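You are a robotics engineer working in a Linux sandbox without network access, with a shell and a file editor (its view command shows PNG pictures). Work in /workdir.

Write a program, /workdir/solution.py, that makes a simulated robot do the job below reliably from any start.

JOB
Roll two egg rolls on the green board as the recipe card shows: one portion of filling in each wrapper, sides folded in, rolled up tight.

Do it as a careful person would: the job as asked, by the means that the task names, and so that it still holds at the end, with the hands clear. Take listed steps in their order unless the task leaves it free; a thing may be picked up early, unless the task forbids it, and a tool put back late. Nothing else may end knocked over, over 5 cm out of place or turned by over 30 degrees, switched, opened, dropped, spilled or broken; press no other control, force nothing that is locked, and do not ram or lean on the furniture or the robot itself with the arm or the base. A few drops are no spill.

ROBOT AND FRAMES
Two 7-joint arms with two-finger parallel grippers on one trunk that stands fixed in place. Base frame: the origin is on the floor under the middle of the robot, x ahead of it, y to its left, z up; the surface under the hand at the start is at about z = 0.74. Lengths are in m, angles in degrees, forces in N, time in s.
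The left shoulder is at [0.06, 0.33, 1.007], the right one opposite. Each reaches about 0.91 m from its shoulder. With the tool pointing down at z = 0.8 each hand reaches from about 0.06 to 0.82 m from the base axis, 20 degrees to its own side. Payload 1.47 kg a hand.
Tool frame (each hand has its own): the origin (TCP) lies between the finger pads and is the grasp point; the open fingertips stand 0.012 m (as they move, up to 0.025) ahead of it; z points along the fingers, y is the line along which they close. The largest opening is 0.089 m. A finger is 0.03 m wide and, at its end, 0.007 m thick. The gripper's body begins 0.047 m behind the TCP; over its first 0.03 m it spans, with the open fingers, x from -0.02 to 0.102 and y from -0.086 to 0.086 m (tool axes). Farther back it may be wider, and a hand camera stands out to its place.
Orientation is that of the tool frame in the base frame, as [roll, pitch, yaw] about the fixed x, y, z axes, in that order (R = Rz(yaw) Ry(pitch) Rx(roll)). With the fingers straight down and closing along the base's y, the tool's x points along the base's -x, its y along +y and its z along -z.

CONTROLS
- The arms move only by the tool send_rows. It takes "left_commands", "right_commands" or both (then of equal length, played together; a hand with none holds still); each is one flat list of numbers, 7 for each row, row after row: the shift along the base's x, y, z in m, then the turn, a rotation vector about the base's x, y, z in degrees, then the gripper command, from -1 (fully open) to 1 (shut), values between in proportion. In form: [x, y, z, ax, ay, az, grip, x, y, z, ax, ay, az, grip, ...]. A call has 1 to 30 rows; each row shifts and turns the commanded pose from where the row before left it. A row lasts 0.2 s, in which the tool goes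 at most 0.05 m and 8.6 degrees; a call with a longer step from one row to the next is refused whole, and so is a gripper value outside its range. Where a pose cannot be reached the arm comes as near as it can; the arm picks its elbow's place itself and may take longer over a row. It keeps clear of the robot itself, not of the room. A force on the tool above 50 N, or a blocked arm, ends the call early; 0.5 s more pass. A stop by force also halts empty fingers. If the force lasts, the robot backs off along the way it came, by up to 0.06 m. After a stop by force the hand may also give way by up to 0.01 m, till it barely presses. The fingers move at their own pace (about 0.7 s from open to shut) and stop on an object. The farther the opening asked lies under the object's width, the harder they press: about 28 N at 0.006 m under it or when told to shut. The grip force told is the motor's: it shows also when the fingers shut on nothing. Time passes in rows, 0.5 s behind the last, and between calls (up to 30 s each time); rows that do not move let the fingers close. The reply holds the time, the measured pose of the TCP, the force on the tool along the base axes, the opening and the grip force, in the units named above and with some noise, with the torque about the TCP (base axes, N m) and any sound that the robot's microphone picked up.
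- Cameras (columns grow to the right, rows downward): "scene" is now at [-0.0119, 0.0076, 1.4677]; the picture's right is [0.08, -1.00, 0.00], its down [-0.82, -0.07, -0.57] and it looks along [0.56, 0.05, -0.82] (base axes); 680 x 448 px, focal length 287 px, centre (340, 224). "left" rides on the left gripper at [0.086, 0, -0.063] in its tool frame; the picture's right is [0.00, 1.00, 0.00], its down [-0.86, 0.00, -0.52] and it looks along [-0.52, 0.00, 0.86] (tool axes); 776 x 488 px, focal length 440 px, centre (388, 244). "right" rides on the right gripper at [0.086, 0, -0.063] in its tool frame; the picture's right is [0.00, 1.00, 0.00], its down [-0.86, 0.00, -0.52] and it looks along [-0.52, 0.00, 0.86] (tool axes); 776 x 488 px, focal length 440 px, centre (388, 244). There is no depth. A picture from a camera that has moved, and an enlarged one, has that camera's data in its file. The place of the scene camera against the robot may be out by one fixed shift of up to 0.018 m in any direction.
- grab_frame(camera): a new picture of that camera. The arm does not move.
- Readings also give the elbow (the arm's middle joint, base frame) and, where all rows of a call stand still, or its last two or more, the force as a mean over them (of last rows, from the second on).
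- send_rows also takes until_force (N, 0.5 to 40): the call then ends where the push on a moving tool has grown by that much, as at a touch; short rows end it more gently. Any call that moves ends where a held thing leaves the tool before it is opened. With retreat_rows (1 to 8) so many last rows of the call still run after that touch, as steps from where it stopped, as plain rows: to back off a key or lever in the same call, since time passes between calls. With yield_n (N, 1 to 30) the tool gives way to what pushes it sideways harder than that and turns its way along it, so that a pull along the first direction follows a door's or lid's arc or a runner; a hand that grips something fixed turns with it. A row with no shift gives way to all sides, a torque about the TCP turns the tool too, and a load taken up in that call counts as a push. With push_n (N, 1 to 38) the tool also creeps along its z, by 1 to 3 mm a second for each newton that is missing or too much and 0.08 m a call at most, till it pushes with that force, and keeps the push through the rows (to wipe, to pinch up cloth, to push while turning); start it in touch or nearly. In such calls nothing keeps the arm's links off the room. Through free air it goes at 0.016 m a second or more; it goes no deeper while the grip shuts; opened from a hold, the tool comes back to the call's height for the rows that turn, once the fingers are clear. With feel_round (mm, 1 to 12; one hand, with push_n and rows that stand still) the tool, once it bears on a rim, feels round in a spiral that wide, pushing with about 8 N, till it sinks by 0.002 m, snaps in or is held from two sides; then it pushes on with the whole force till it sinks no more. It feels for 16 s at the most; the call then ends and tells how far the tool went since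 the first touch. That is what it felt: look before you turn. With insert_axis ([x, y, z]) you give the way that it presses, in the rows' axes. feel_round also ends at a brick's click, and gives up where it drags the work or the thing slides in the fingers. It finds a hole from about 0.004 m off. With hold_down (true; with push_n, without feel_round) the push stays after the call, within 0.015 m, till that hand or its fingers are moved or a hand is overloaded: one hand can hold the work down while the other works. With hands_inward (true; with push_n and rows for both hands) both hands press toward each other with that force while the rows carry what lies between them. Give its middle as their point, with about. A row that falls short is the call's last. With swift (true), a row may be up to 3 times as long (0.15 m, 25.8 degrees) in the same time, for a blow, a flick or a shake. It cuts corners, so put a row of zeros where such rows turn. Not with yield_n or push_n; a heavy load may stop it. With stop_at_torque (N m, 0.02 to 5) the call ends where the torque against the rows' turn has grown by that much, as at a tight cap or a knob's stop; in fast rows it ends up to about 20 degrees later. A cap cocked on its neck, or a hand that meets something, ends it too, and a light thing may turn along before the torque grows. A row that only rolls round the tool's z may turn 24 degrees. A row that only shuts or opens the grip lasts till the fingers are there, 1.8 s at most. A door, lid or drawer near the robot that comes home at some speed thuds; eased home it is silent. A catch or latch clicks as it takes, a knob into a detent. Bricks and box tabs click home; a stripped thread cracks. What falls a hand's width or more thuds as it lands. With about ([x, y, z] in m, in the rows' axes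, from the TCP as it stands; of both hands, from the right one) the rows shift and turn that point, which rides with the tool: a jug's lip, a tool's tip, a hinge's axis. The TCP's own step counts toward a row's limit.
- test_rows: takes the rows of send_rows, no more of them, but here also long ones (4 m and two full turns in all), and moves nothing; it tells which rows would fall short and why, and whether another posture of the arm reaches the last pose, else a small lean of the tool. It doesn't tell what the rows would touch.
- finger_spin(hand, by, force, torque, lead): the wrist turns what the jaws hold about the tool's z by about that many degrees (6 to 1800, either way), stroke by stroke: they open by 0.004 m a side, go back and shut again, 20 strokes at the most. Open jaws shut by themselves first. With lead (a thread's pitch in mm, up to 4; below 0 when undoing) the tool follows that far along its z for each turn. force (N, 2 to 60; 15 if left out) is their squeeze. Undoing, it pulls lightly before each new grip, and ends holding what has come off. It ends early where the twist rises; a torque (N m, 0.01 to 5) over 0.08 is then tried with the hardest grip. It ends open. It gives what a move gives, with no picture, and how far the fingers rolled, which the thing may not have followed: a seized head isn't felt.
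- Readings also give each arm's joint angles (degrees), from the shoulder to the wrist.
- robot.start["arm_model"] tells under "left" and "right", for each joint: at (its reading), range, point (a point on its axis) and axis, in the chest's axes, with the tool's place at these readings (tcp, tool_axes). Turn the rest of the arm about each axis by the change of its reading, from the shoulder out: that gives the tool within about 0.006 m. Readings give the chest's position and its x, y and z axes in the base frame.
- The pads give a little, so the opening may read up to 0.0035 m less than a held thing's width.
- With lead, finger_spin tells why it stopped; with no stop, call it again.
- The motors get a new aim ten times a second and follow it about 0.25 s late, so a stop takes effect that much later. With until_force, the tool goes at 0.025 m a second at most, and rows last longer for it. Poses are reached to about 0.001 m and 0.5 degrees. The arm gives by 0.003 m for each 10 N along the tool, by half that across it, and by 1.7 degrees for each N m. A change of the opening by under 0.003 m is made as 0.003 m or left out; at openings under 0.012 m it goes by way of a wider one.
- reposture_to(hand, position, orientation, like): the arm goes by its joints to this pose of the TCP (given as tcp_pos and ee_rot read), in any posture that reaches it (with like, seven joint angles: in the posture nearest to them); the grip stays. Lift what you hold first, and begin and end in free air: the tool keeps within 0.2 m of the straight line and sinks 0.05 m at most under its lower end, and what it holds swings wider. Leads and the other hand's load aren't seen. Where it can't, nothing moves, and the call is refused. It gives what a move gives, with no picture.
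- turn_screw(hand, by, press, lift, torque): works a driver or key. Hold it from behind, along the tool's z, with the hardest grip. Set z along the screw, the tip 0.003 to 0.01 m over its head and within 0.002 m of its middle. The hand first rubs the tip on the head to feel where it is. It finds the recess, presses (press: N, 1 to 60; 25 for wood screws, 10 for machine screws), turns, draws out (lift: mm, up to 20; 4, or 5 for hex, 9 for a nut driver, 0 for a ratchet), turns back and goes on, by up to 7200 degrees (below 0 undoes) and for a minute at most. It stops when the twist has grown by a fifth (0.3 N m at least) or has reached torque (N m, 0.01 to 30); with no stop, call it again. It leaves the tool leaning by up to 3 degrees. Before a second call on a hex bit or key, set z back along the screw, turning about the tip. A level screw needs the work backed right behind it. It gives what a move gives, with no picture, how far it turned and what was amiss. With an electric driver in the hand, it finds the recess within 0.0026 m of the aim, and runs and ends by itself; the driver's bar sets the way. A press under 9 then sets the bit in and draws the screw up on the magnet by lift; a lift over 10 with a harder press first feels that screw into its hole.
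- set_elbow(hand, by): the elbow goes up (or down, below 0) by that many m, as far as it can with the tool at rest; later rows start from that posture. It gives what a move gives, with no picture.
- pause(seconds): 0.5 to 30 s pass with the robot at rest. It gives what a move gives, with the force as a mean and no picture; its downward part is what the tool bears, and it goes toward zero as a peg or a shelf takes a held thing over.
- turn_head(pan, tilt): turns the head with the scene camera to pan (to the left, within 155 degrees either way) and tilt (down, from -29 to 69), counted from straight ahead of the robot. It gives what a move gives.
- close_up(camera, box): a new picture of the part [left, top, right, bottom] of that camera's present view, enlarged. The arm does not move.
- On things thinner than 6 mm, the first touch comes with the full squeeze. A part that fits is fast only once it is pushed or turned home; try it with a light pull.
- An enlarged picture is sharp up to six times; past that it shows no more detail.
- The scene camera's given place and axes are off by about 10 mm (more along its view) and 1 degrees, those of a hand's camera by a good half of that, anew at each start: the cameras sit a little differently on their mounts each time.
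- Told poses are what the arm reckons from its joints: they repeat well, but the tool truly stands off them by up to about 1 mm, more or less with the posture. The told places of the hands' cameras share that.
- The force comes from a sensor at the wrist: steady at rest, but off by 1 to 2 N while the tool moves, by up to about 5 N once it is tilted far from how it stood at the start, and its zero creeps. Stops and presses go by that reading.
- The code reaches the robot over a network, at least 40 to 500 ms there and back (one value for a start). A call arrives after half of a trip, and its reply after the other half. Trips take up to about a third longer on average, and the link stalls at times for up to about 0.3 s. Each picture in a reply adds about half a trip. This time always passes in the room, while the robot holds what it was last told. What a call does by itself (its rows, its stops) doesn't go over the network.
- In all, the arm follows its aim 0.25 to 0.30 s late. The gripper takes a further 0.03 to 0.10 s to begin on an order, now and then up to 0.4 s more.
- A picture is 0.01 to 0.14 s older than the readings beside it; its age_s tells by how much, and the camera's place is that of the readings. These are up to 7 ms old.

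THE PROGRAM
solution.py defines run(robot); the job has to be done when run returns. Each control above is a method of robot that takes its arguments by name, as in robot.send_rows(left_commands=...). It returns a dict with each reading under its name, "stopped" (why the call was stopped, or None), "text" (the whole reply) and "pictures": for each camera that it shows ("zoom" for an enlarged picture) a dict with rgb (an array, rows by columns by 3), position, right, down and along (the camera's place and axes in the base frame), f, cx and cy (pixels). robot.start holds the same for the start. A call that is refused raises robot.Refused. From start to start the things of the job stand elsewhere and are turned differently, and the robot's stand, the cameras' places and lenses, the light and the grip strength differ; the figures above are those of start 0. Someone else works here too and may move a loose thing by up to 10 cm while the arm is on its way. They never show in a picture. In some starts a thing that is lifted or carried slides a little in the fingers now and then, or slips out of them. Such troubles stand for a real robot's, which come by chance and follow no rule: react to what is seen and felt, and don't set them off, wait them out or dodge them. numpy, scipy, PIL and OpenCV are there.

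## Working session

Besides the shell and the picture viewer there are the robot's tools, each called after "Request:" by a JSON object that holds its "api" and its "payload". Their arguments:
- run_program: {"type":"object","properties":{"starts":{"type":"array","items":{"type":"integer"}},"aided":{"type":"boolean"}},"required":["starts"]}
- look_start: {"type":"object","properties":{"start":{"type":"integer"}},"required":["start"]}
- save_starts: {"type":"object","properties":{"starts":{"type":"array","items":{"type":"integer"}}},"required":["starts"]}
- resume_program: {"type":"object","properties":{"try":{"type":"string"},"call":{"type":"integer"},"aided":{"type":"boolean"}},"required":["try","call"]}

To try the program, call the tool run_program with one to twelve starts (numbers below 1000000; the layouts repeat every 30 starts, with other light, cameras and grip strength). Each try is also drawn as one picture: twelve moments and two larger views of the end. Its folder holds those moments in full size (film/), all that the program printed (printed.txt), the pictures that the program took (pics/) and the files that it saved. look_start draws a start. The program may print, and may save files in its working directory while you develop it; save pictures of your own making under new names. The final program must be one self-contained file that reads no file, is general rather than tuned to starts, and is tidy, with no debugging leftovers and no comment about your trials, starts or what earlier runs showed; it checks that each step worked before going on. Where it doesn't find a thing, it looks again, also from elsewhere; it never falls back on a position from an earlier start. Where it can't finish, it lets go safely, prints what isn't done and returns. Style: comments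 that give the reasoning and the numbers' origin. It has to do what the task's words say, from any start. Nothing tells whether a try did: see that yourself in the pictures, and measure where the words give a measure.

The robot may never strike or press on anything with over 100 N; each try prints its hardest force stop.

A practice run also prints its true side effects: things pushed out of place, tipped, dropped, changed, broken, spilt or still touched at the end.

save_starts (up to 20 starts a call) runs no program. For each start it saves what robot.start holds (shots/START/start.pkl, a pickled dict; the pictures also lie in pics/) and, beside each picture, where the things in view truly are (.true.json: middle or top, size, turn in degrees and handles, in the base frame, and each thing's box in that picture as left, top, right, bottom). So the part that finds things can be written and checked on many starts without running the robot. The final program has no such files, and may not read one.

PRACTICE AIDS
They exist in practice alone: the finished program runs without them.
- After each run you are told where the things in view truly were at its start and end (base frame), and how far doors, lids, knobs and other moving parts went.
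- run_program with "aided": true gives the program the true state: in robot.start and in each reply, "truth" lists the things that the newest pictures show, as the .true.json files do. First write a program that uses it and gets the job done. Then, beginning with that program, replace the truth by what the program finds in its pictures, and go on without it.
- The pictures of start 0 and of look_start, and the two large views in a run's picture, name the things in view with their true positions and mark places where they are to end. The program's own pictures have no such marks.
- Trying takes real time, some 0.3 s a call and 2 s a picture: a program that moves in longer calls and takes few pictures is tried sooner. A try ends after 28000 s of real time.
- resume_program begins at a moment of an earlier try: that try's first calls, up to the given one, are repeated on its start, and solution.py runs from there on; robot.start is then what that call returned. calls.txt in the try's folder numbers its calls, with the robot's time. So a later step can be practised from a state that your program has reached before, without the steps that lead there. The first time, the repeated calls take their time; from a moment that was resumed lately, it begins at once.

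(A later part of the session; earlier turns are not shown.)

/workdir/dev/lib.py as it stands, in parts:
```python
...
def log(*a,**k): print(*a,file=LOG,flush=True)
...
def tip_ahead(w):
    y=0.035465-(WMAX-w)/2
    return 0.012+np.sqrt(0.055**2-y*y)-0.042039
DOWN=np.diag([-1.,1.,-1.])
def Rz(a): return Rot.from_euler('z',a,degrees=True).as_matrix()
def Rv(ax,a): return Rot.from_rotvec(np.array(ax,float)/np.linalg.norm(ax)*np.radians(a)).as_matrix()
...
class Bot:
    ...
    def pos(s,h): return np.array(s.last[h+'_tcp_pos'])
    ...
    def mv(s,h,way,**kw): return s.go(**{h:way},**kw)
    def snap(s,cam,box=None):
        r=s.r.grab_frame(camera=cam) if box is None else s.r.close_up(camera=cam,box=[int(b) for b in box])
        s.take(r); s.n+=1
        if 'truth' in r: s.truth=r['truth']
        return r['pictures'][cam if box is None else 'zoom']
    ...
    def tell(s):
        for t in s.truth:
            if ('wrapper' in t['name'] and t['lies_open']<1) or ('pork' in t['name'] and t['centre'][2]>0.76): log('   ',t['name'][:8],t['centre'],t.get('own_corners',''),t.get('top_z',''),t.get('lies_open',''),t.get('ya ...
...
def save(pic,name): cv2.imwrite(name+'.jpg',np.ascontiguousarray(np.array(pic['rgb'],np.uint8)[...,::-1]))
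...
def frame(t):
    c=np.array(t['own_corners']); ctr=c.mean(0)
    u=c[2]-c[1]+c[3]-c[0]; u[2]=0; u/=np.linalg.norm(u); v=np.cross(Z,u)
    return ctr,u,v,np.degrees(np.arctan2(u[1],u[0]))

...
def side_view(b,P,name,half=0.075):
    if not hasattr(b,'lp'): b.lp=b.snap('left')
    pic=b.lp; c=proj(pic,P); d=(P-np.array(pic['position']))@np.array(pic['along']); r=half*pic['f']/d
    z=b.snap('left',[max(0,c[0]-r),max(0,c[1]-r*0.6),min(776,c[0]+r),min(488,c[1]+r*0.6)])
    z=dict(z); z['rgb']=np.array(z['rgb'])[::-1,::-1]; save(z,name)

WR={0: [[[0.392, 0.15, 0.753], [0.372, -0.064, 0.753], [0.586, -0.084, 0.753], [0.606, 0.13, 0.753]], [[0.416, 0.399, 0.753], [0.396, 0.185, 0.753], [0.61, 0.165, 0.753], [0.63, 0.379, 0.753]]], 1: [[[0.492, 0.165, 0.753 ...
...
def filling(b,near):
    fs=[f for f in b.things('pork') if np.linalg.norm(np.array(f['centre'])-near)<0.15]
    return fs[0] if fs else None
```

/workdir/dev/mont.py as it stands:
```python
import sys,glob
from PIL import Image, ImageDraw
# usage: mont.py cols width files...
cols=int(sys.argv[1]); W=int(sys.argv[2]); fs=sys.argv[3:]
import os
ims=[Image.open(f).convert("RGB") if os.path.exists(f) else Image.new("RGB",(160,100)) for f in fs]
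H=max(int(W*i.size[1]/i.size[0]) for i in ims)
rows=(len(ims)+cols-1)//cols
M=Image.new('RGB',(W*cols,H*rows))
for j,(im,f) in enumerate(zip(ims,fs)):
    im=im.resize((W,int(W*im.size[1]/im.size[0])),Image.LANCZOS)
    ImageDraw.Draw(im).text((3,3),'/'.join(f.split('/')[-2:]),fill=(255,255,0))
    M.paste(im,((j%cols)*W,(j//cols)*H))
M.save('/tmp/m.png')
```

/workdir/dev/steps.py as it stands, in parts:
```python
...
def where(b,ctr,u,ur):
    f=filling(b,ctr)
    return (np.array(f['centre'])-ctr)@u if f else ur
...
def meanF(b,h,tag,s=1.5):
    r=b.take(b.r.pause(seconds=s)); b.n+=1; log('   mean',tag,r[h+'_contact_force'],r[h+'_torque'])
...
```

View /tmp/m1.png

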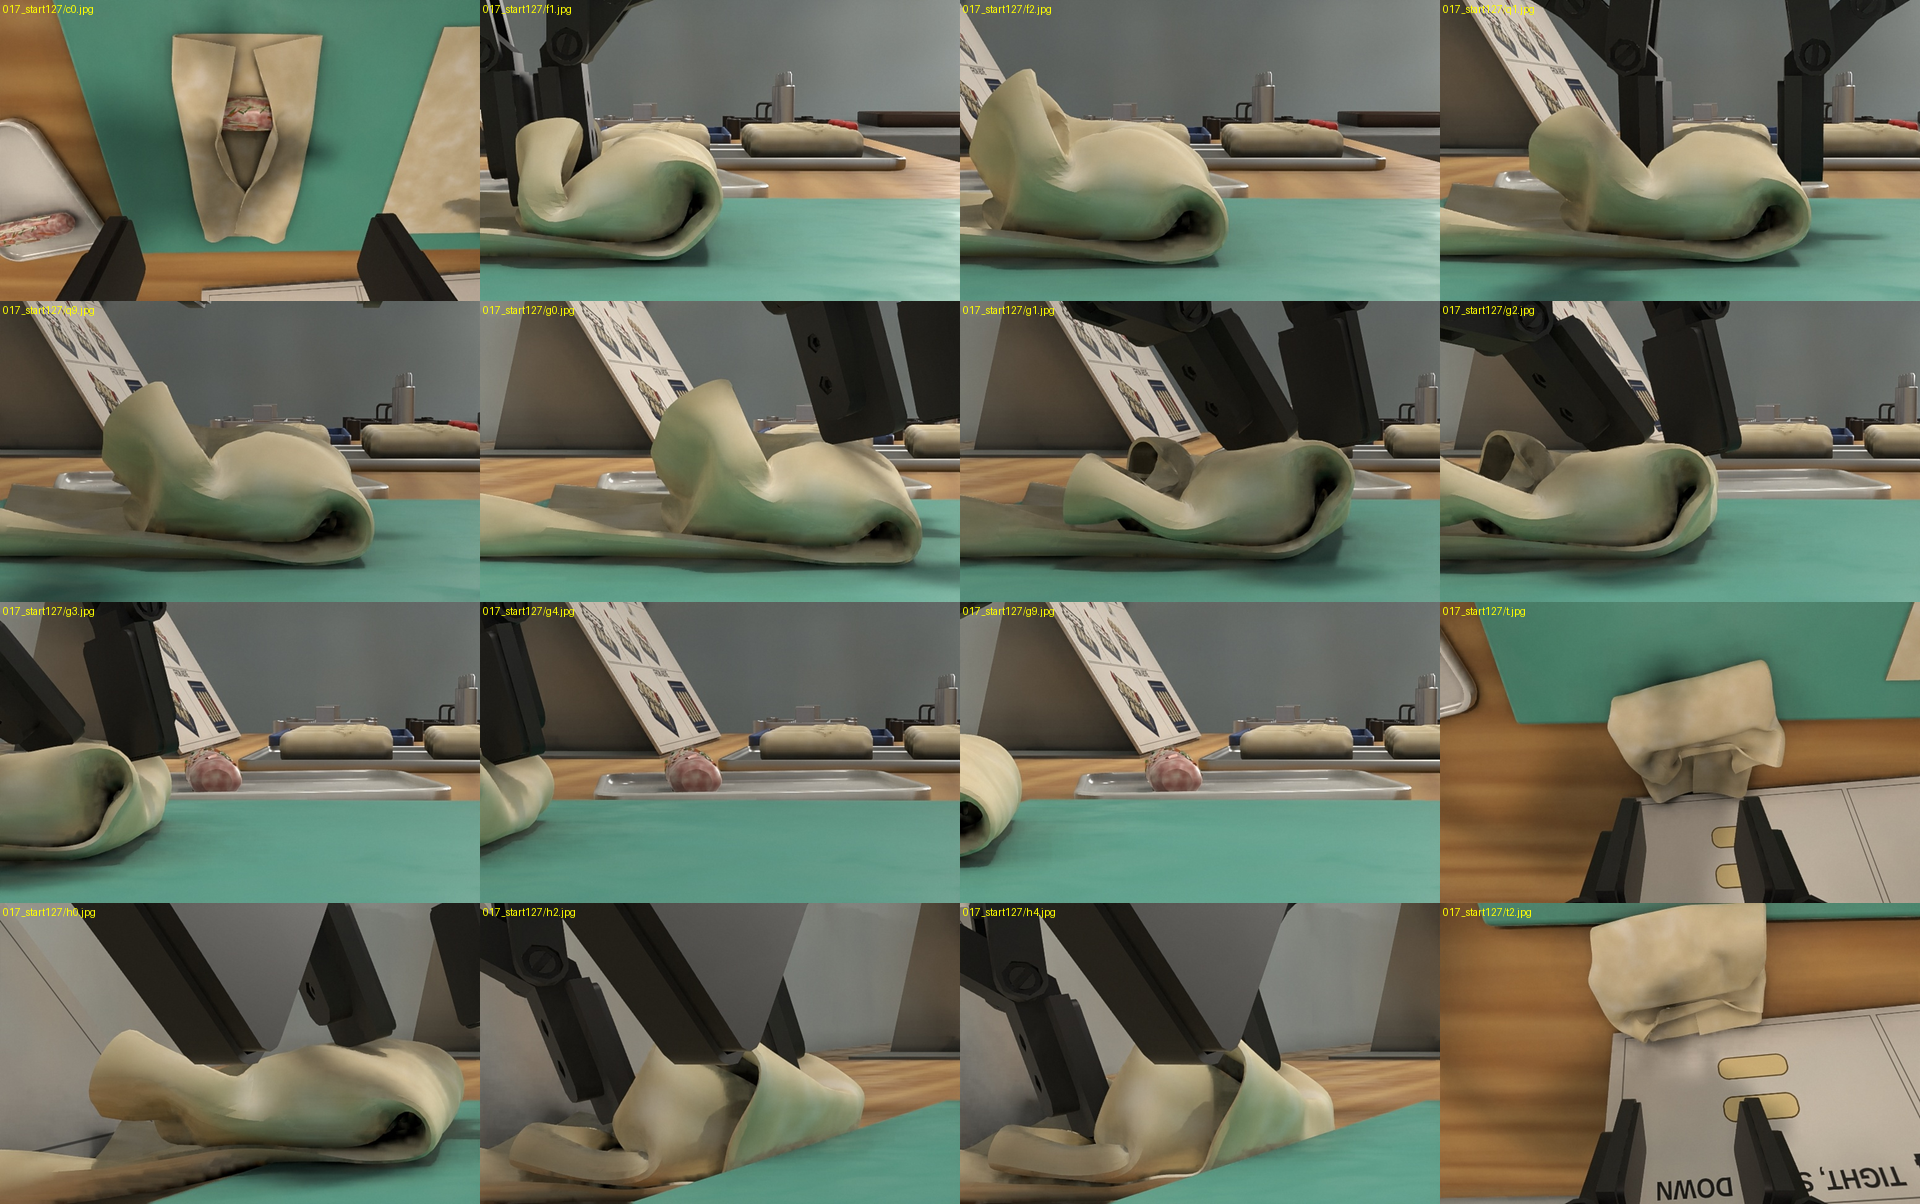

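View /tmp/m.png

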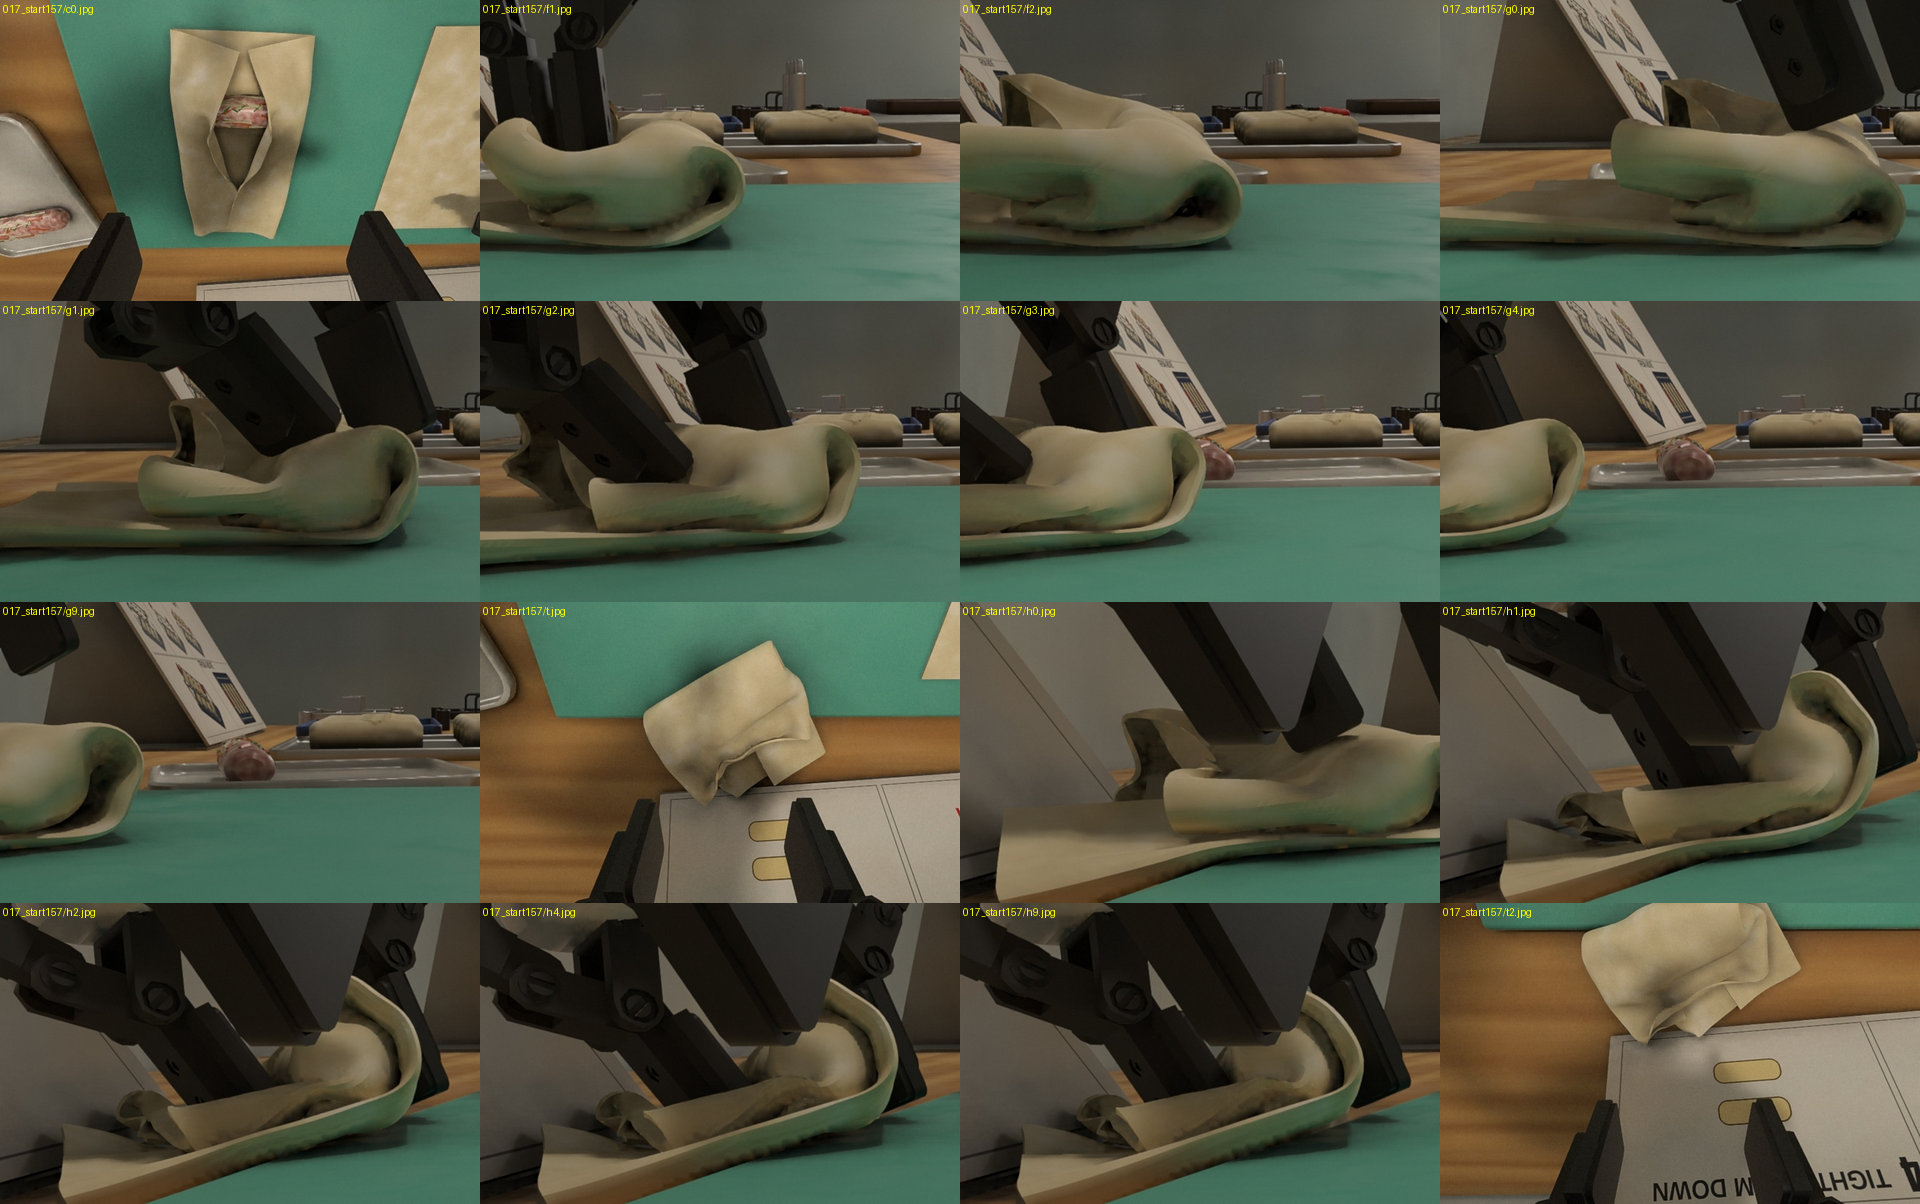

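```bash
cd /workdir; for s in 127 157 187 217; do echo == $s; grep -n -E 'arc|open\]' runs/017_start$s/log.txt | cut -c1-150 | sed -n 6,8p; done; sed -n 55,64p runs/017_start127/calls.txt | cut -c1-200; grep -E 'roll\]|press|touch' runs/017_start217/log.txt | tail -12 | cut -c1-220
```

```text
== 127
43:41 [arc] t=81.2 real=33 r p=[0.5272, -0.0159, 0.7896] rot=[-175.0, 0.1, 89.3] F=[-0.2, -0.3, 1.7] w=0.0041 g=20.4 T=[0.07, -0.03, -0.01]  
46:44 [open] t=85.1 real=22 r p=[0.5431, -0.0165, 0.8494] rot=[-174.6, 0.2, 89.3] F=[0.5, -0.2, -0.2] w=0.036 g=0.1 T=[0.02, 0.07, -0.02]  
53:49 [open] t=93.2 real=12 r p=[0.4888, -0.0152, 0.8477] rot=[-179.9, 0.0, 89.2] F=[0.2, -0.3, 0.3] w=0.0456 g=0.0 T=[0.04, 0.03, 0.0]  
== 157
44:42 [arc] t=86.4 real=29 r p=[0.5288, -0.0157, 0.7884] rot=[-174.7, 0.2, 89.4] F=[0.0, 0.0, 1.8] w=0.004 g=27.2 T=[0.01, 0.0, 0.01]  
47:45 [open] t=90.5 real=16 r p=[0.5447, -0.0163, 0.8482] rot=[-174.8, 0.2, 89.5] F=[-0.1, 0.2, 0.0] w=0.0357 g=0.0 T=[-0.02, -0.02, 0.0]  
== 187
44:42 [arc] t=80.8 real=33 r p=[0.536, -0.0129, 0.7886] rot=[-174.1, 0.2, 89.3] F=[-1.2, -0.4, 1.9] w=0.004 g=19.6 T=[-0.02, -0.07, 0.0]  
47:45 [open] t=84.8 real=21 r p=[0.5528, -0.0137, 0.8482] rot=[-174.1, 0.1, 89.0] F=[-0.5, 0.0, -0.1] w=0.0364 g=0.0 T=[0.0, -0.08, -0.01]  
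54:50 [open] t=92.5 real=10 r p=[0.4904, -0.0121, 0.8475] rot=[-180.0, -0.2, 88.8] F=[-0.5, -0.1, 0.1] w=0.0456 g=0.1 T=[0.02, -0.08, 0.0]  
== 217
39:37 [arc] t=74.7 real=32 r p=[0.5158, -0.0189, 0.7927] rot=[-172.9, 0.2, 89.1] F=[-0.7, -0.1, 0.6] w=0.0032 g=18.2 T=[0.01, -0.06, 0.0]  
42:40 [open] t=78.5 real=18 r p=[0.5316, -0.0185, 0.8524] rot=[-173.1, 0.2, 89.2] F=[-0.1, -0.3, -0.3] w=0.0365 g=0.2 T=[0.04, 0.0, -0.01]  
55 102.0 s send_rows
56 102.2 s close_up
57 105.1 s send_rows
58 105.3 s close_up
59 108.2 s send_rows
60 108.4 s close_up
61 111.3 s send_rows
62 111.5 s close_up
63 113.1 s send_rows
64 114.5 s send_rows
44 [press] t=84.5 real=8 r p=[0.4528, -0.016, 0.8088] rot=[-173.6, -9.7, 143.6] F=[-0.1, 0.9, 5.3] w=0.054 g=1.2 T=[0.13, -0.21, 0.01]  
46 [roll] t=87.5 real=19 r p=[0.4855, -0.0153, 0.8] rot=[-173.1, -9.9, 143.6] F=[-3.9, 1.3, 9.8] w=0.0551 g=2.8 T=[-0.15, 0.05, -0.06]  
48 [roll] t=90.5 real=18 r p=[0.5275, -0.0166, 0.8005] rot=[-172.8, -9.8, 143.5] F=[-4.5, 0.4, 11.5] w=0.0551 g=2.7 T=[-0.25, 0.07, -0.09]  
50 [roll] t=93.6 real=18 r p=[0.5724, -0.0205, 0.8017] rot=[-172.8, -9.6, 143.4] F=[0.6, -1.8, 8.5] w=0.0543 g=2.2 T=[-0.26, 0.07, 0.05]  
52 [roll] t=95.3 real=10 r p=[0.5844, -0.0206, 0.8008] rot=[-172.6, -9.7, 143.5] F=[0.1, 0.1, 2.7] w=0.0537 g=0.9 T=[-0.03, 0.07, -0.01] stopped in row 5 (right hand): the held thing left the tool; the comma 
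53 [roll] t=97.4 real=13 r p=[0.6078, -0.0225, 0.7945] rot=[-172.6, -9.5, 143.4] F=[1.1, -2.7, 9.3] w=0.0543 g=2.9 T=[-0.16, 0.25, 0.09]  
60 [touch] t=106.4 real=8 r p=[0.5444, -0.0186, 0.8113] rot=[-173.1, -9.9, 143.8] F=[-0.4, -0.2, 1.4] w=0.0532 g=0.3 T=[0.05, -0.09, -0.01] stopped in row 6 (right hand): the force on the tool changed by as muc 
61 [press] t=107.6 real=7 r p=[0.5443, -0.0175, 0.809] rot=[-173.5, -9.8, 143.9] F=[0.0, 0.9, 5.6] w=0.054 g=1.1 T=[0.14, -0.13, 0.01]  
63 [roll] t=110.1 real=15 r p=[0.5679, -0.017, 0.8012] rot=[-173.4, -10.0, 144.0] F=[-1.1, 1.8, 4.6] w=0.0551 g=1.5 T=[0.13, -0.06, 0.01]  
65 [roll] t=112.7 real=19 r p=[0.5989, -0.0185, 0.7944] rot=[-173.2, -10.0, 143.5] F=[-4.1, 0.0, 9.7] w=0.0559 g=2.9 T=[-0.11, 0.06, -0.06]  
67 [roll] t=115.2 real=18 r p=[0.6308, -0.021, 0.7883] rot=[-173.4, -9.8, 143.5] F=[1.1, 0.1, 5.6] w=0.0551 g=0.8 T=[0.0, -0.01, -0.03]  
69 [roll] t=117.9 real=21 r p=[0.6609, -0.0219, 0.7859] rot=[-172.9, -10.0, 143.3] F=[-4.5, -0.3, 10.0] w=0.0548 g=2.8 T=[-0.18, 0.18, -0.13]  
```

```bash
cd /workdir; r=runs/017_start217; python3 dev/mont.py 4 480 $r/{f1,f2,g0,g1,g2,g3,g4,g9,t,h1,h9,t2}.jpg
```

```text
(no output)
```

View /tmp/m.png

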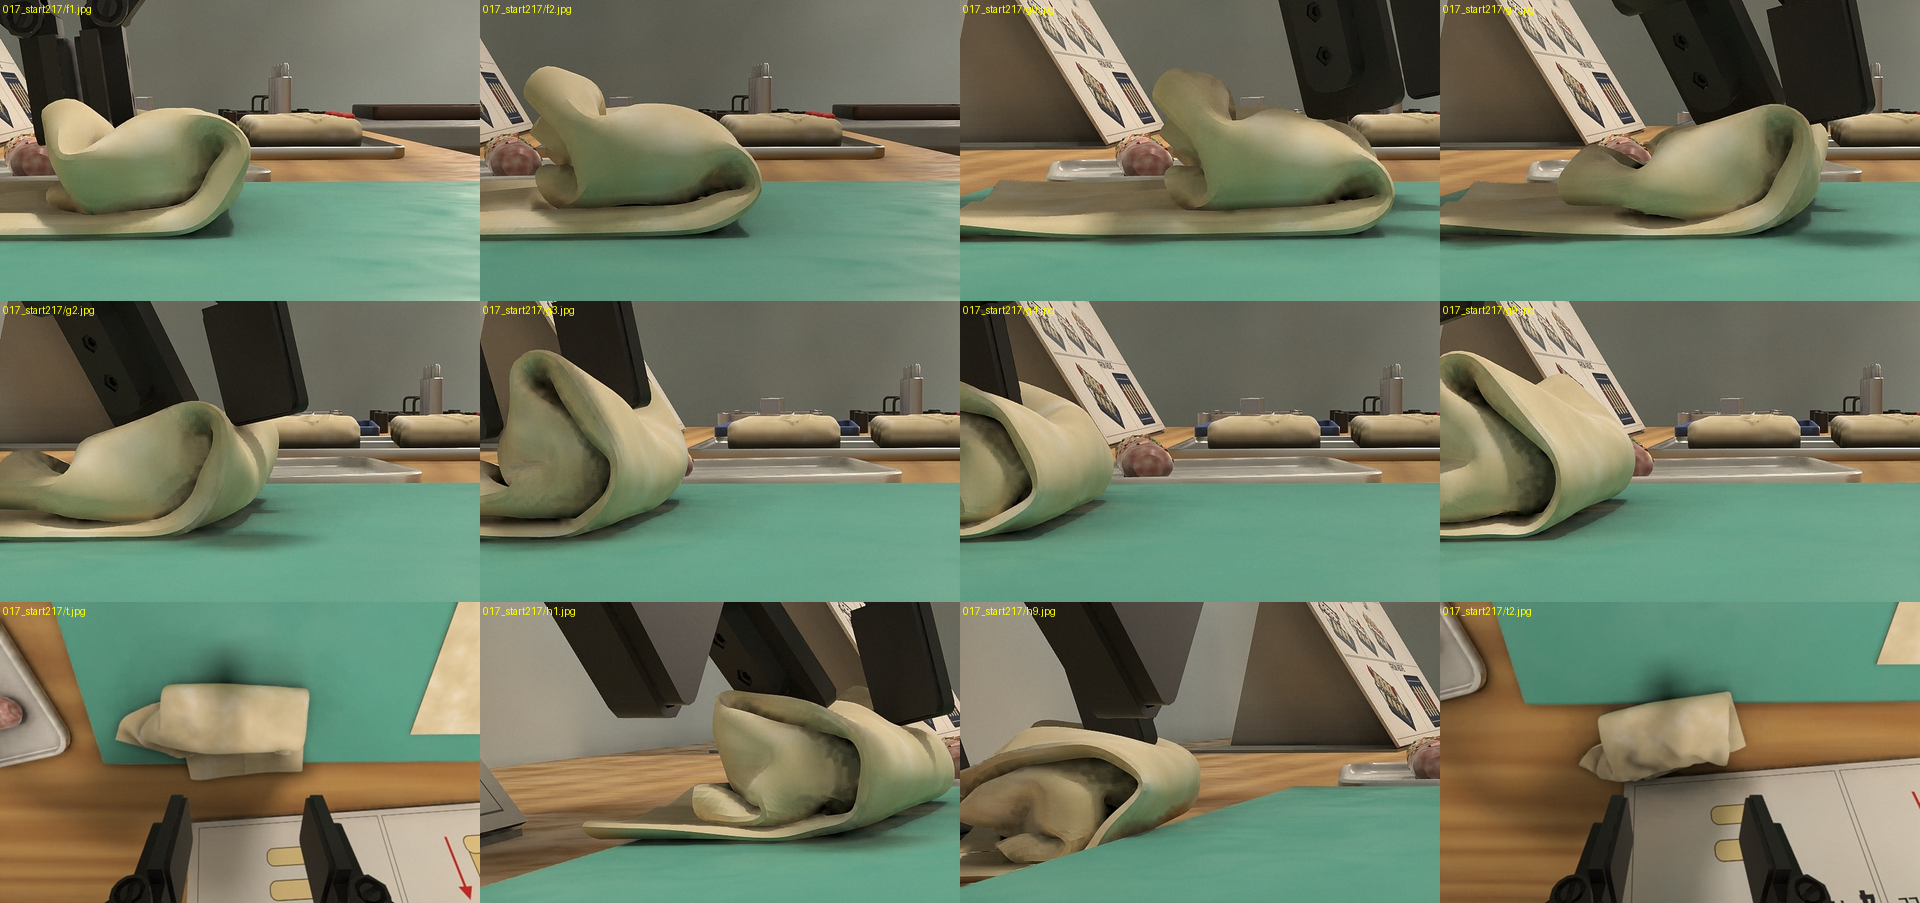

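```bash
cd /workdir/dev; cat mk.sh; cat > e14.py <<'EOF'
def frame0(k=7,i=0):
    return frame({'own_corners':WR[k][i]})
def rail(b,h,ctr,u,v,yaw,ur,name,F=6,lam=-68,w=0.055,r=0.018,a0=5,a1=50,L=0.043,parts=5,ztop=0.036):
    R=Rv(v,lam)@Rz(yaw+180)@DOWN; fp=np.radians(90+lam); zh=R[:,2]
    off=R@np.array([-0.015,0,tip_ahead(w)])
    pts=[]
    def add(a,s):
        adv=r*(a-np.radians(a0))+s
        pts.append(u*(adv+r*np.sin(a))+Z*r*(np.cos(a)-1)+zh*s)
    for a in np.linspace(np.radians(a0),fp,5)[:-1]: add(a,0)
    for s in np.linspace(0,L,30): add(fp,s)
    for a in np.linspace(fp,np.radians(a1),7)[1:]: add(a,L)
    t0=ctr+u*ur+pts[0]-off
    b.mv(h,[{'p':ctr+u*ur+Z*0.14,'R':Rz(yaw-90)@DOWN,'w':w},{'R':Rz(yaw-179)@DOWN},{'p':t0+Z*0.08,'R':R},{'p':t0+Z*(ztop+0.008),'step':0.015}],tag='over')
    meanF(b,h,'free')
    b.mv(h,{'p':b.pos(h)-Z*0.022,'n':6},until_force=2.5,tag='touch')
    b.mv(h,{'n':3},push_n=F,insert_axis=[0,0,-1],tag='press'); P=ctr+u*(ur+0.04)+Z*0.02
    side_view(b,P,name+'0'); b.tell()
    cuts=np.linspace(0,len(pts)-1,parts+1).astype(int)
    for i in range(parts):
        p=b.pos(h); q=pts[cuts[i]]
        b.mv(h,[{'p':p+x-q} for x in pts[cuts[i]+1:cuts[i+1]+1]],push_n=F,insert_axis=[0,0,-1],tag='roll'); side_view(b,P,name+str(i+1)); b.tell()
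    b.mv(h,{'p':b.pos(h)+Z*0.045+u*0.008,'n':8},tag='up'); side_view(b,P,name+'9'); b.tell()
    return where(b,ctr,u,ur+0.06)
def run(robot):
    b=Bot(robot); ctr,u,v,yaw=frame0(); h='right'
    f=filling(b,ctr); ctr=ctr+v*((np.array(f['centre'])-ctr)@v); ur=where(b,ctr,u,0)
    ur=rail(b,h,ctr,u,v,yaw,ur,'g')
    log(b.last['right_joint angles'])
    b.mv(h,{'p':ctr+Z*0.14+u*ur,'R':Rz(yaw-179)@DOWN}); save(b.snap(h),'t'); b.tell()
EOF
./mk.sh steps.py e14.py; sed -n 38,43p ../runs/017_start217/calls.txt
```

```text
#!/bin/bash
cd /workdir/dev; cat lib.py "$@" > ../solution.py
38 74.8 s grab_frame
39 75.0 s close_up
40 78.5 s send_rows
41 78.6 s close_up
42 81.3 s send_rows
43 83.2 s send_rows
```

Request:
{"api": "resume_program", "payload": {"try": "017_start217", "call": 41, "aided": true}}

```text
start 217: the program ran to its end; ended at 108 s after 20 calls; force stops 0; side effects: none; picture: runs/018_start217/film.png
truly, at the start (base frame, m): square wrapper middle [0.482, 0.239, 0.753], its own corners [[0.375, 0.348, 0.753], [0.373, 0.133, 0.753], [0.588, 0.13, 0.753], [0.59, 0.345, 0.753]], 100% lying open; square wrapper middle [0.479, -0.011, 0.753], its own corners [[0.373, 0.098, 0.753], [0.371, -0.117, 0.753], [0.586, -0.12, 0.753], [0.588, 0.095, 0.753]], 100% lying open; pork filling portion middle [0.499, -0.268, 0.756], turned -78.0 degrees; pork filling portion middle [0.568, -0.253, 0.756], turned -78.0 degrees; green rolling board middle [0.481, 0.114, 0.746], turned -91.0 degrees; square filling dish middle [0.534, -0.261, 0.746], turned -78.0 degrees; recipe card middle [0.783, 0.137, 0.873], turned -86.0 degrees; mini egg roll middle [0.39, -0.51, 0.757], turned 0.0 degrees; mini egg roll middle [0.51, -0.51, 0.757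], turned 0.0 degrees
truly, at the end (base frame, m): square wrapper middle [0.482, 0.239, 0.753], its own corners [[0.375, 0.348, 0.753], [0.373, 0.133, 0.753], [0.588, 0.13, 0.753], [0.59, 0.345, 0.753]], 100% lying open; square wrapper middle [0.529, -0.021, 0.764], its own corners [[0.547, 0.005, 0.76], [0.557, -0.114, 0.753], [0.591, -0.017, 0.755], [0.588, -0.018, 0.756]], 29% lying open; pork filling portion middle [0.568, -0.253, 0.756], turned -78.0 degrees; green rolling board middle [0.481, 0.114, 0.746], turned -91.0 degrees; square filling dish middle [0.534, -0.261, 0.746], turned -78.0 degrees; recipe card middle [0.783, 0.137, 0.873], turned -86.0 degrees
```

```bash
cd /workdir; r=runs/018_start217; cut -c1-200 $r/log.txt | grep -v square; python3 dev/mont.py 4 480 $r/{g0,g1,g2,g3,g4,g5,g9,t}.jpg
```

```text
1 [over] t=84.5 real=4 r p=[0.4643, -0.0211, 0.8195] rot=[-179.8, -67.8, -0.8] F=[0.9, 1.2, -0.6] w=0.0551 g=0.0 T=[-0.03, -0.1, -0.13]  
   mean free [1.0, 1.3, -0.6] [-0.04, -0.09, -0.15]
3 [touch] t=88.5 real=11 r p=[0.4647, -0.0213, 0.806] rot=[-179.6, -67.9, -1.0] F=[1.0, 1.4, 1.1] w=0.0551 g=0.1 T=[0.02, -0.08, -0.11] stopped in row 6 (right hand): the force on the tool changed by 
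4 [press] t=89.8 real=10 r p=[0.4655, -0.0203, 0.8045] rot=[-179.1, -68.1, -1.6] F=[1.6, 0.7, 4.6] w=0.0556 g=0.0 T=[0.08, -0.12, -0.11]  
    pork fil [0.478, -0.021, 0.77]    -97.0 177
7 [roll] t=92.2 real=20 r p=[0.485, -0.0211, 0.8018] rot=[-179.0, -68.1, -1.7] F=[1.0, 0.1, 5.1] w=0.0551 g=0.1 T=[0.09, -0.15, -0.11]  
    pork fil [0.488, -0.021, 0.77]    -97.0 150
9 [roll] t=94.6 real=26 r p=[0.5077, -0.0214, 0.7981] rot=[-179.0, -68.2, -1.7] F=[0.0, -0.4, 5.5] w=0.0556 g=0.4 T=[0.03, -0.05, -0.07]  
    pork fil [0.5, -0.021, 0.77]    -95.0 118
11 [roll] t=97.1 real=32 r p=[0.5309, -0.0211, 0.7949] rot=[-178.5, -68.1, -2.1] F=[0.0, -0.7, 6.8] w=0.0556 g=0.2 T=[0.13, 0.02, -0.04]  
    pork fil [0.512, -0.022, 0.77]    -93.0 87
13 [roll] t=99.5 real=30 r p=[0.5544, -0.0209, 0.7923] rot=[-178.1, -68.0, -2.6] F=[0.8, 0.4, 5.7] w=0.0551 g=0.7 T=[0.17, 0.07, -0.07]  
    pork fil [0.524, -0.022, 0.77]    -91.0 53
15 [roll] t=102.1 real=34 r p=[0.5759, -0.0205, 0.788] rot=[-177.8, -67.7, -2.7] F=[-0.3, -0.1, 8.9] w=0.0551 g=0.3 T=[0.19, 0.35, -0.02]  
    pork fil [0.531, -0.022, 0.771]    -90.0 32
17 [up] t=104.5 real=19 r p=[0.5832, -0.0214, 0.8277] rot=[-179.8, -68.0, -0.9] F=[1.0, 0.8, -0.5] w=0.0551 g=0.1 T=[-0.01, -0.07, -0.08]  
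    pork fil [0.516, -0.021, 0.771]    -87.0 92
[46.1, 28.2, -5.6, 121.6, -123.2, 45.9, 154.7]
19 [] t=107.3 real=2 r p=[0.5148, -0.0209, 0.8937] rot=[179.9, -0.1, 0.3] F=[0.2, 0.4, -0.2] w=0.0551 g=0.0 T=[-0.05, 0.03, 0.0]  
    pork fil [0.516, -0.021, 0.771]    -87.0 92
```

View /tmp/m.png

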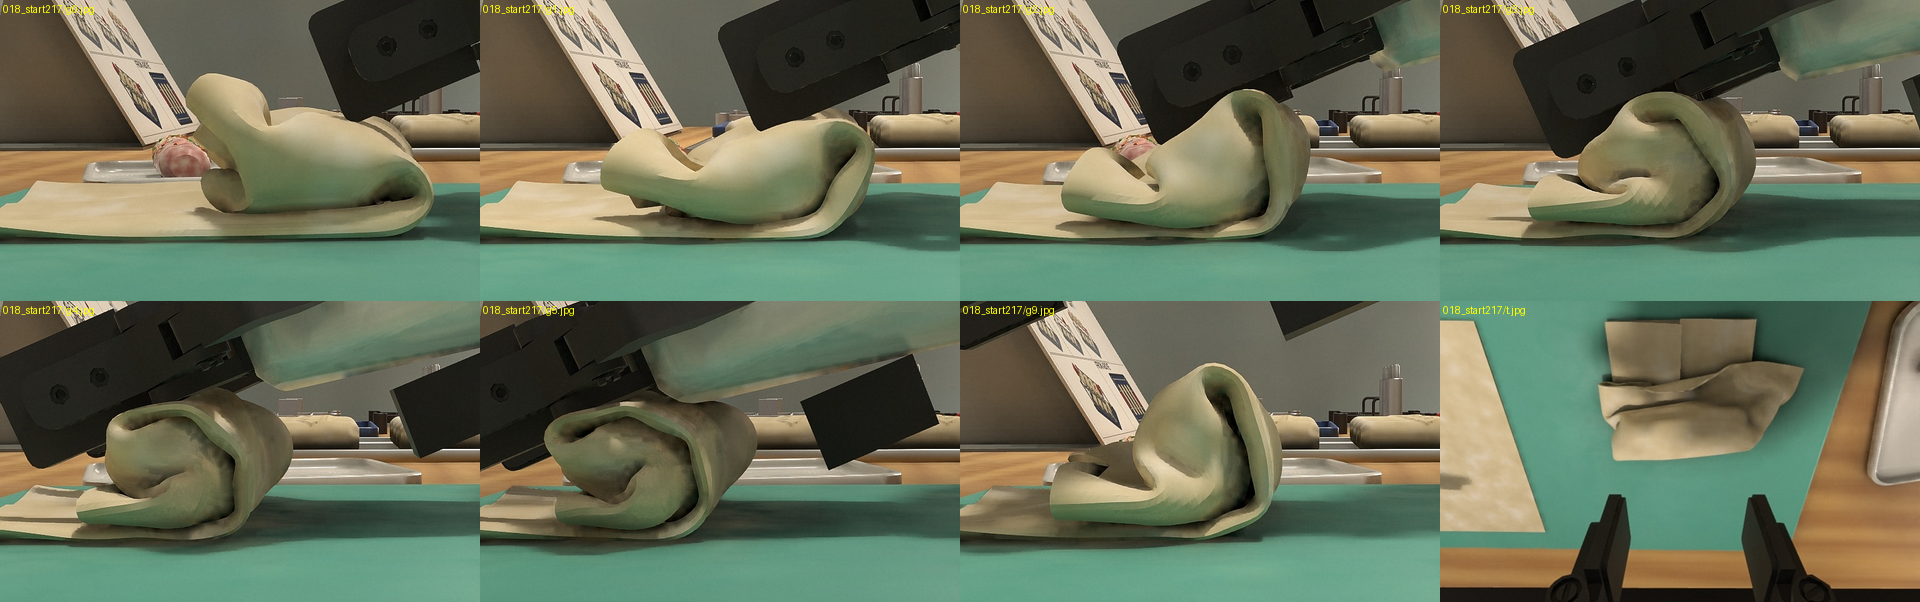

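```bash
cd /workdir/dev; python3 - <<'EOF'
s=open('e14.py').read()
i=s.index('def run(robot)')
lib=s[:i].replace("b.mv(h,[{'p':ctr+u*ur+Z*0.14,'R':Rz(yaw-90)@DOWN,'w':w},{'R':Rz(yaw-179)@DOWN},","b.mv(h,([{'p':ctr+u*ur+Z*0.14,'R':Rz(yaw-90)@DOWN,'w':w},{'R':Rz(yaw-179)@DOWN}] if b.R(h)[:,0]@u<0.2 else [])+[").replace("    meanF(b,h,'free')\n","").replace("Z*0.022,'n':6","Z*0.03,'n':8")
open('steps.py','a').write(lib)
open('e14.py','w').write('''def run(robot):
    b=Bot(robot); ctr,u,v,yaw=frame0(); h='right'
    f=filling(b,ctr); ctr=ctr+v*((np.array(f['centre'])-ctr)@v); ur=where(b,ctr,u,0)
    for nm in 'gh':
        ur=rail(b,h,ctr,u,v,yaw,ur,nm,lam=-72,r=0.02,L=0.058,a1=22,parts=3,ztop=0.042)
    b.mv(h,{'p':ctr+Z*0.14+u*ur,'R':Rz(yaw-179)@DOWN}); save(b.snap(h),'t'); b.tell()
''')
EOF
./mk.sh steps.py e14.py; tail -4 ../runs/018_start217/calls.txt
```

```text
58 104.5 s send_rows
59 104.6 s close_up
60 107.3 s send_rows
61 107.4 s grab_frame
```

Request:
{"api": "resume_program", "payload": {"try": "018_start217", "call": 59, "aided": true}}

```text
start 217: the program crashed; ended at 105 s after 0 calls; force stops 0; side effects: none; picture: runs/019_start217/film.png
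truly, at the start (base frame, m): square wrapper middle [0.482, 0.239, 0.753], its own corners [[0.375, 0.348, 0.753], [0.373, 0.133, 0.753], [0.588, 0.13, 0.753], [0.59, 0.345, 0.753]], 100% lying open; square wrapper middle [0.479, -0.011, 0.753], its own corners [[0.373, 0.098, 0.753], [0.371, -0.117, 0.753], [0.586, -0.12, 0.753], [0.588, 0.095, 0.753]], 100% lying open; pork filling portion middle [0.499, -0.268, 0.756], turned -78.0 degrees; pork filling portion middle [0.568, -0.253, 0.756], turned -78.0 degrees; green rolling board middle [0.481, 0.114, 0.746], turned -91.0 degrees; square filling dish middle [0.534, -0.261, 0.746], turned -78.0 degrees; recipe card middle [0.783, 0.137, 0.873], turned -86.0 degrees; mini egg roll middle [0.39, -0.51, 0.757], turned 0.0 degrees; mini egg roll middle [0.51, -0.51, 0.757], turned 0.0 degrees
truly, at the end (base frame, m): square wrapper middle [0.482, 0.239, 0.753], its own corners [[0.375, 0.348, 0.753], [0.373, 0.133, 0.753], [0.588, 0.13, 0.753], [0.59, 0.345, 0.753]], 100% lying open; square wrapper middle [0.529, -0.021, 0.764], its own corners [[0.547, 0.005, 0.76], [0.557, -0.114, 0.753], [0.591, -0.017, 0.755], [0.588, -0.018, 0.756]], 29% lying open; pork filling portion middle [0.568, -0.253, 0.756], turned -78.0 degrees; green rolling board middle [0.481, 0.114, 0.746], turned -91.0 degrees; recipe card middle [0.783, 0.137, 0.873], turned -86.0 degrees; square filling dish middle [0.534, -0.261, 0.746], turned -78.0 degrees
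Traceback (most recent call last):
  File "solution.py", line 417, in run
    f=filling(b,ctr); ctr=ctr+v*((np.array(f['centre'])-ctr)@v); ur=where(b,ctr,u,0)
                                           ~^^^^^^^^^^
TypeError: 'NoneType' object is not subscriptable
```

```bash
cd /workdir; r=runs/019_start217; cut -c1-150 $r/log.txt | grep -v square; python3 dev/mont.py 4 480 $r/{g0,g1,g2,g3,g9,h0,h1,h2,h3,h9,t}.jpg
```

```text
(no output)
```

View /tmp/m.png

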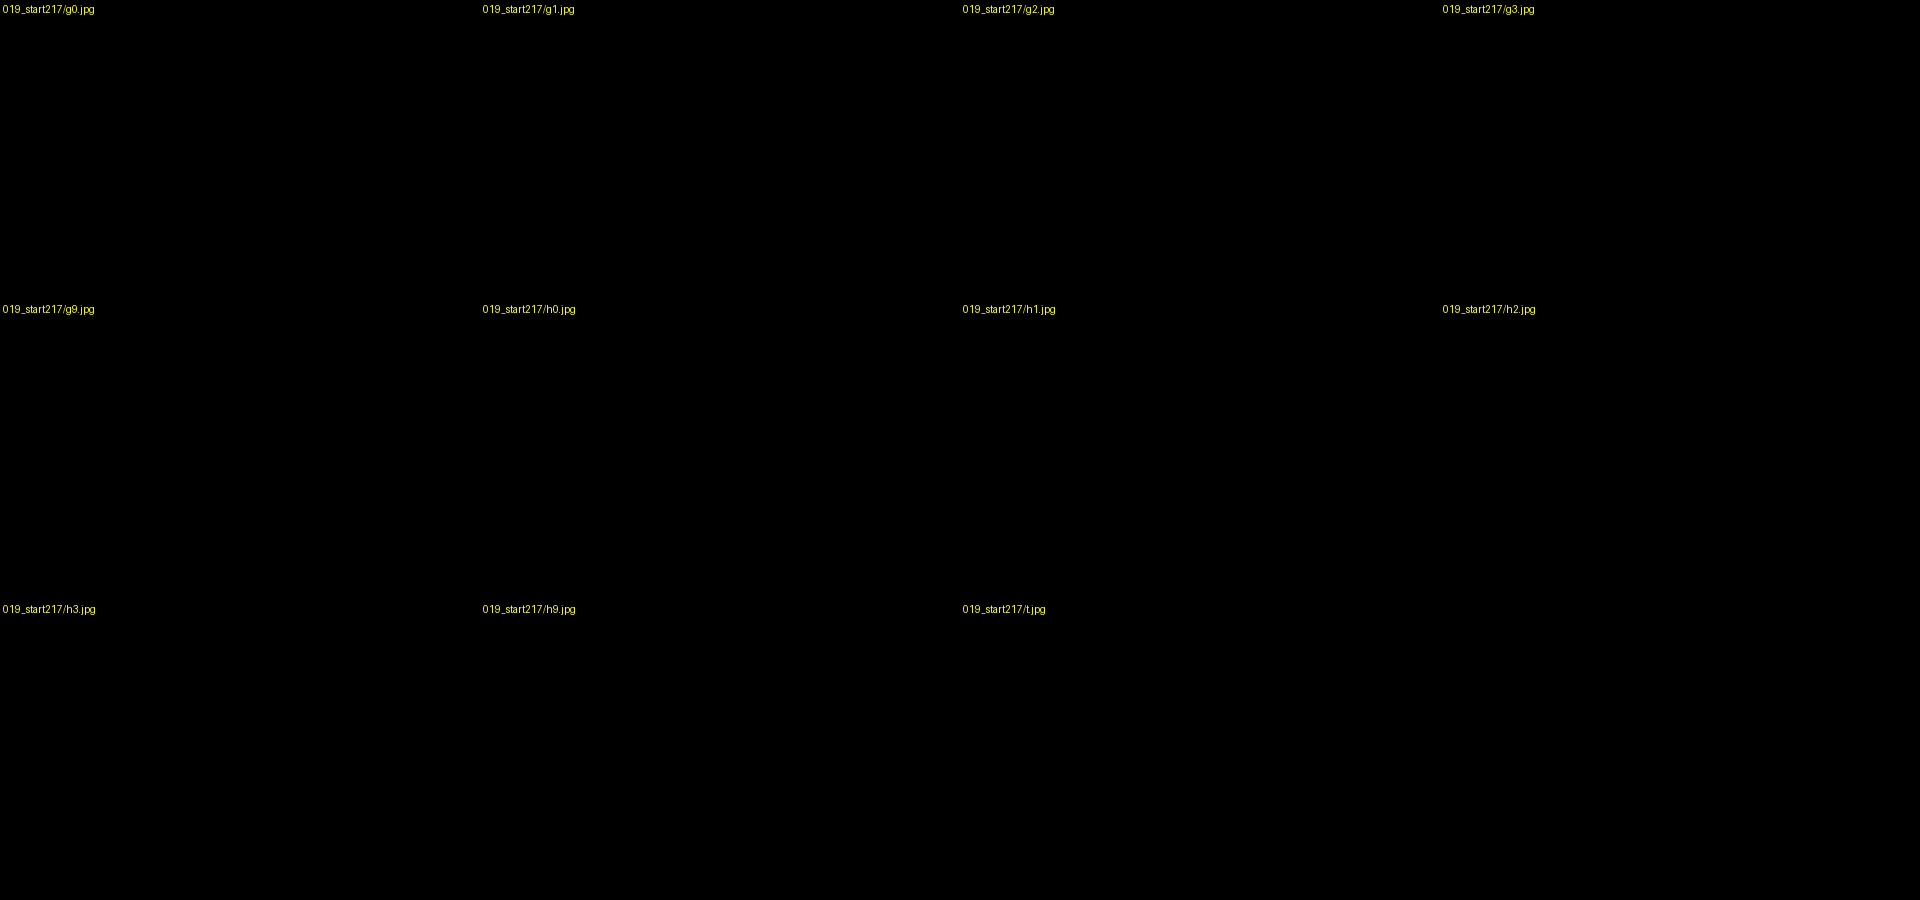

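```bash
cd /workdir/dev; sed -i "s/    f=filling(b,ctr); ctr=ctr+v/    side_view(b,ctr+u*0.03+Z*0.02,'a'); f=filling(b,ctr) or {'centre':[0.516,-0.021,0.77]}; ctr=ctr+v/; s/ur=where(b,ctr,u,0)/ur=(np.array(f['centre'])-ctr)@u/" e14.py; ./mk.sh steps.py e14.py
```

```text
(no output)
```

Request:
{"api": "resume_program", "payload": {"try": "018_start217", "call": 59, "aided": true}}

```text
start 217: the program ran to its end; ended at 143 s after 28 calls; force stops 0; side effects: none; picture: runs/020_start217/film.png
truly, at the start (base frame, m): square wrapper middle [0.482, 0.239, 0.753], its own corners [[0.375, 0.348, 0.753], [0.373, 0.133, 0.753], [0.588, 0.13, 0.753], [0.59, 0.345, 0.753]], 100% lying open; square wrapper middle [0.479, -0.011, 0.753], its own corners [[0.373, 0.098, 0.753], [0.371, -0.117, 0.753], [0.586, -0.12, 0.753], [0.588, 0.095, 0.753]], 100% lying open; pork filling portion middle [0.499, -0.268, 0.756], turned -78.0 degrees; pork filling portion middle [0.568, -0.253, 0.756], turned -78.0 degrees; green rolling board middle [0.481, 0.114, 0.746], turned -91.0 degrees; square filling dish middle [0.534, -0.261, 0.746], turned -78.0 degrees; recipe card middle [0.783, 0.137, 0.873], turned -86.0 degrees; mini egg roll middle [0.39, -0.51, 0.757], turned 0.0 degrees; mini egg roll middle [0.51, -0.51, 0.757], turned 0.0 degrees
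truly, at the end (base frame, m): square wrapper middle [0.482, 0.239, 0.753], its own corners [[0.375, 0.348, 0.753], [0.373, 0.133, 0.753], [0.588, 0.13, 0.753], [0.59, 0.345, 0.753]], 100% lying open; square wrapper middle [0.66, -0.019, 0.756], its own corners [[0.68, 0.013, 0.757], [0.655, -0.11, 0.776], [0.713, -0.016, 0.779], [0.712, -0.016, 0.78]], 26% lying open; pork filling portion middle [0.568, -0.253, 0.756], turned -78.0 degrees; green rolling board middle [0.481, 0.114, 0.746], turned -91.0 degrees; recipe card middle [0.783, 0.137, 0.873], turned -86.0 degrees; square filling dish middle [0.534, -0.261, 0.746], turned -78.0 degrees
```

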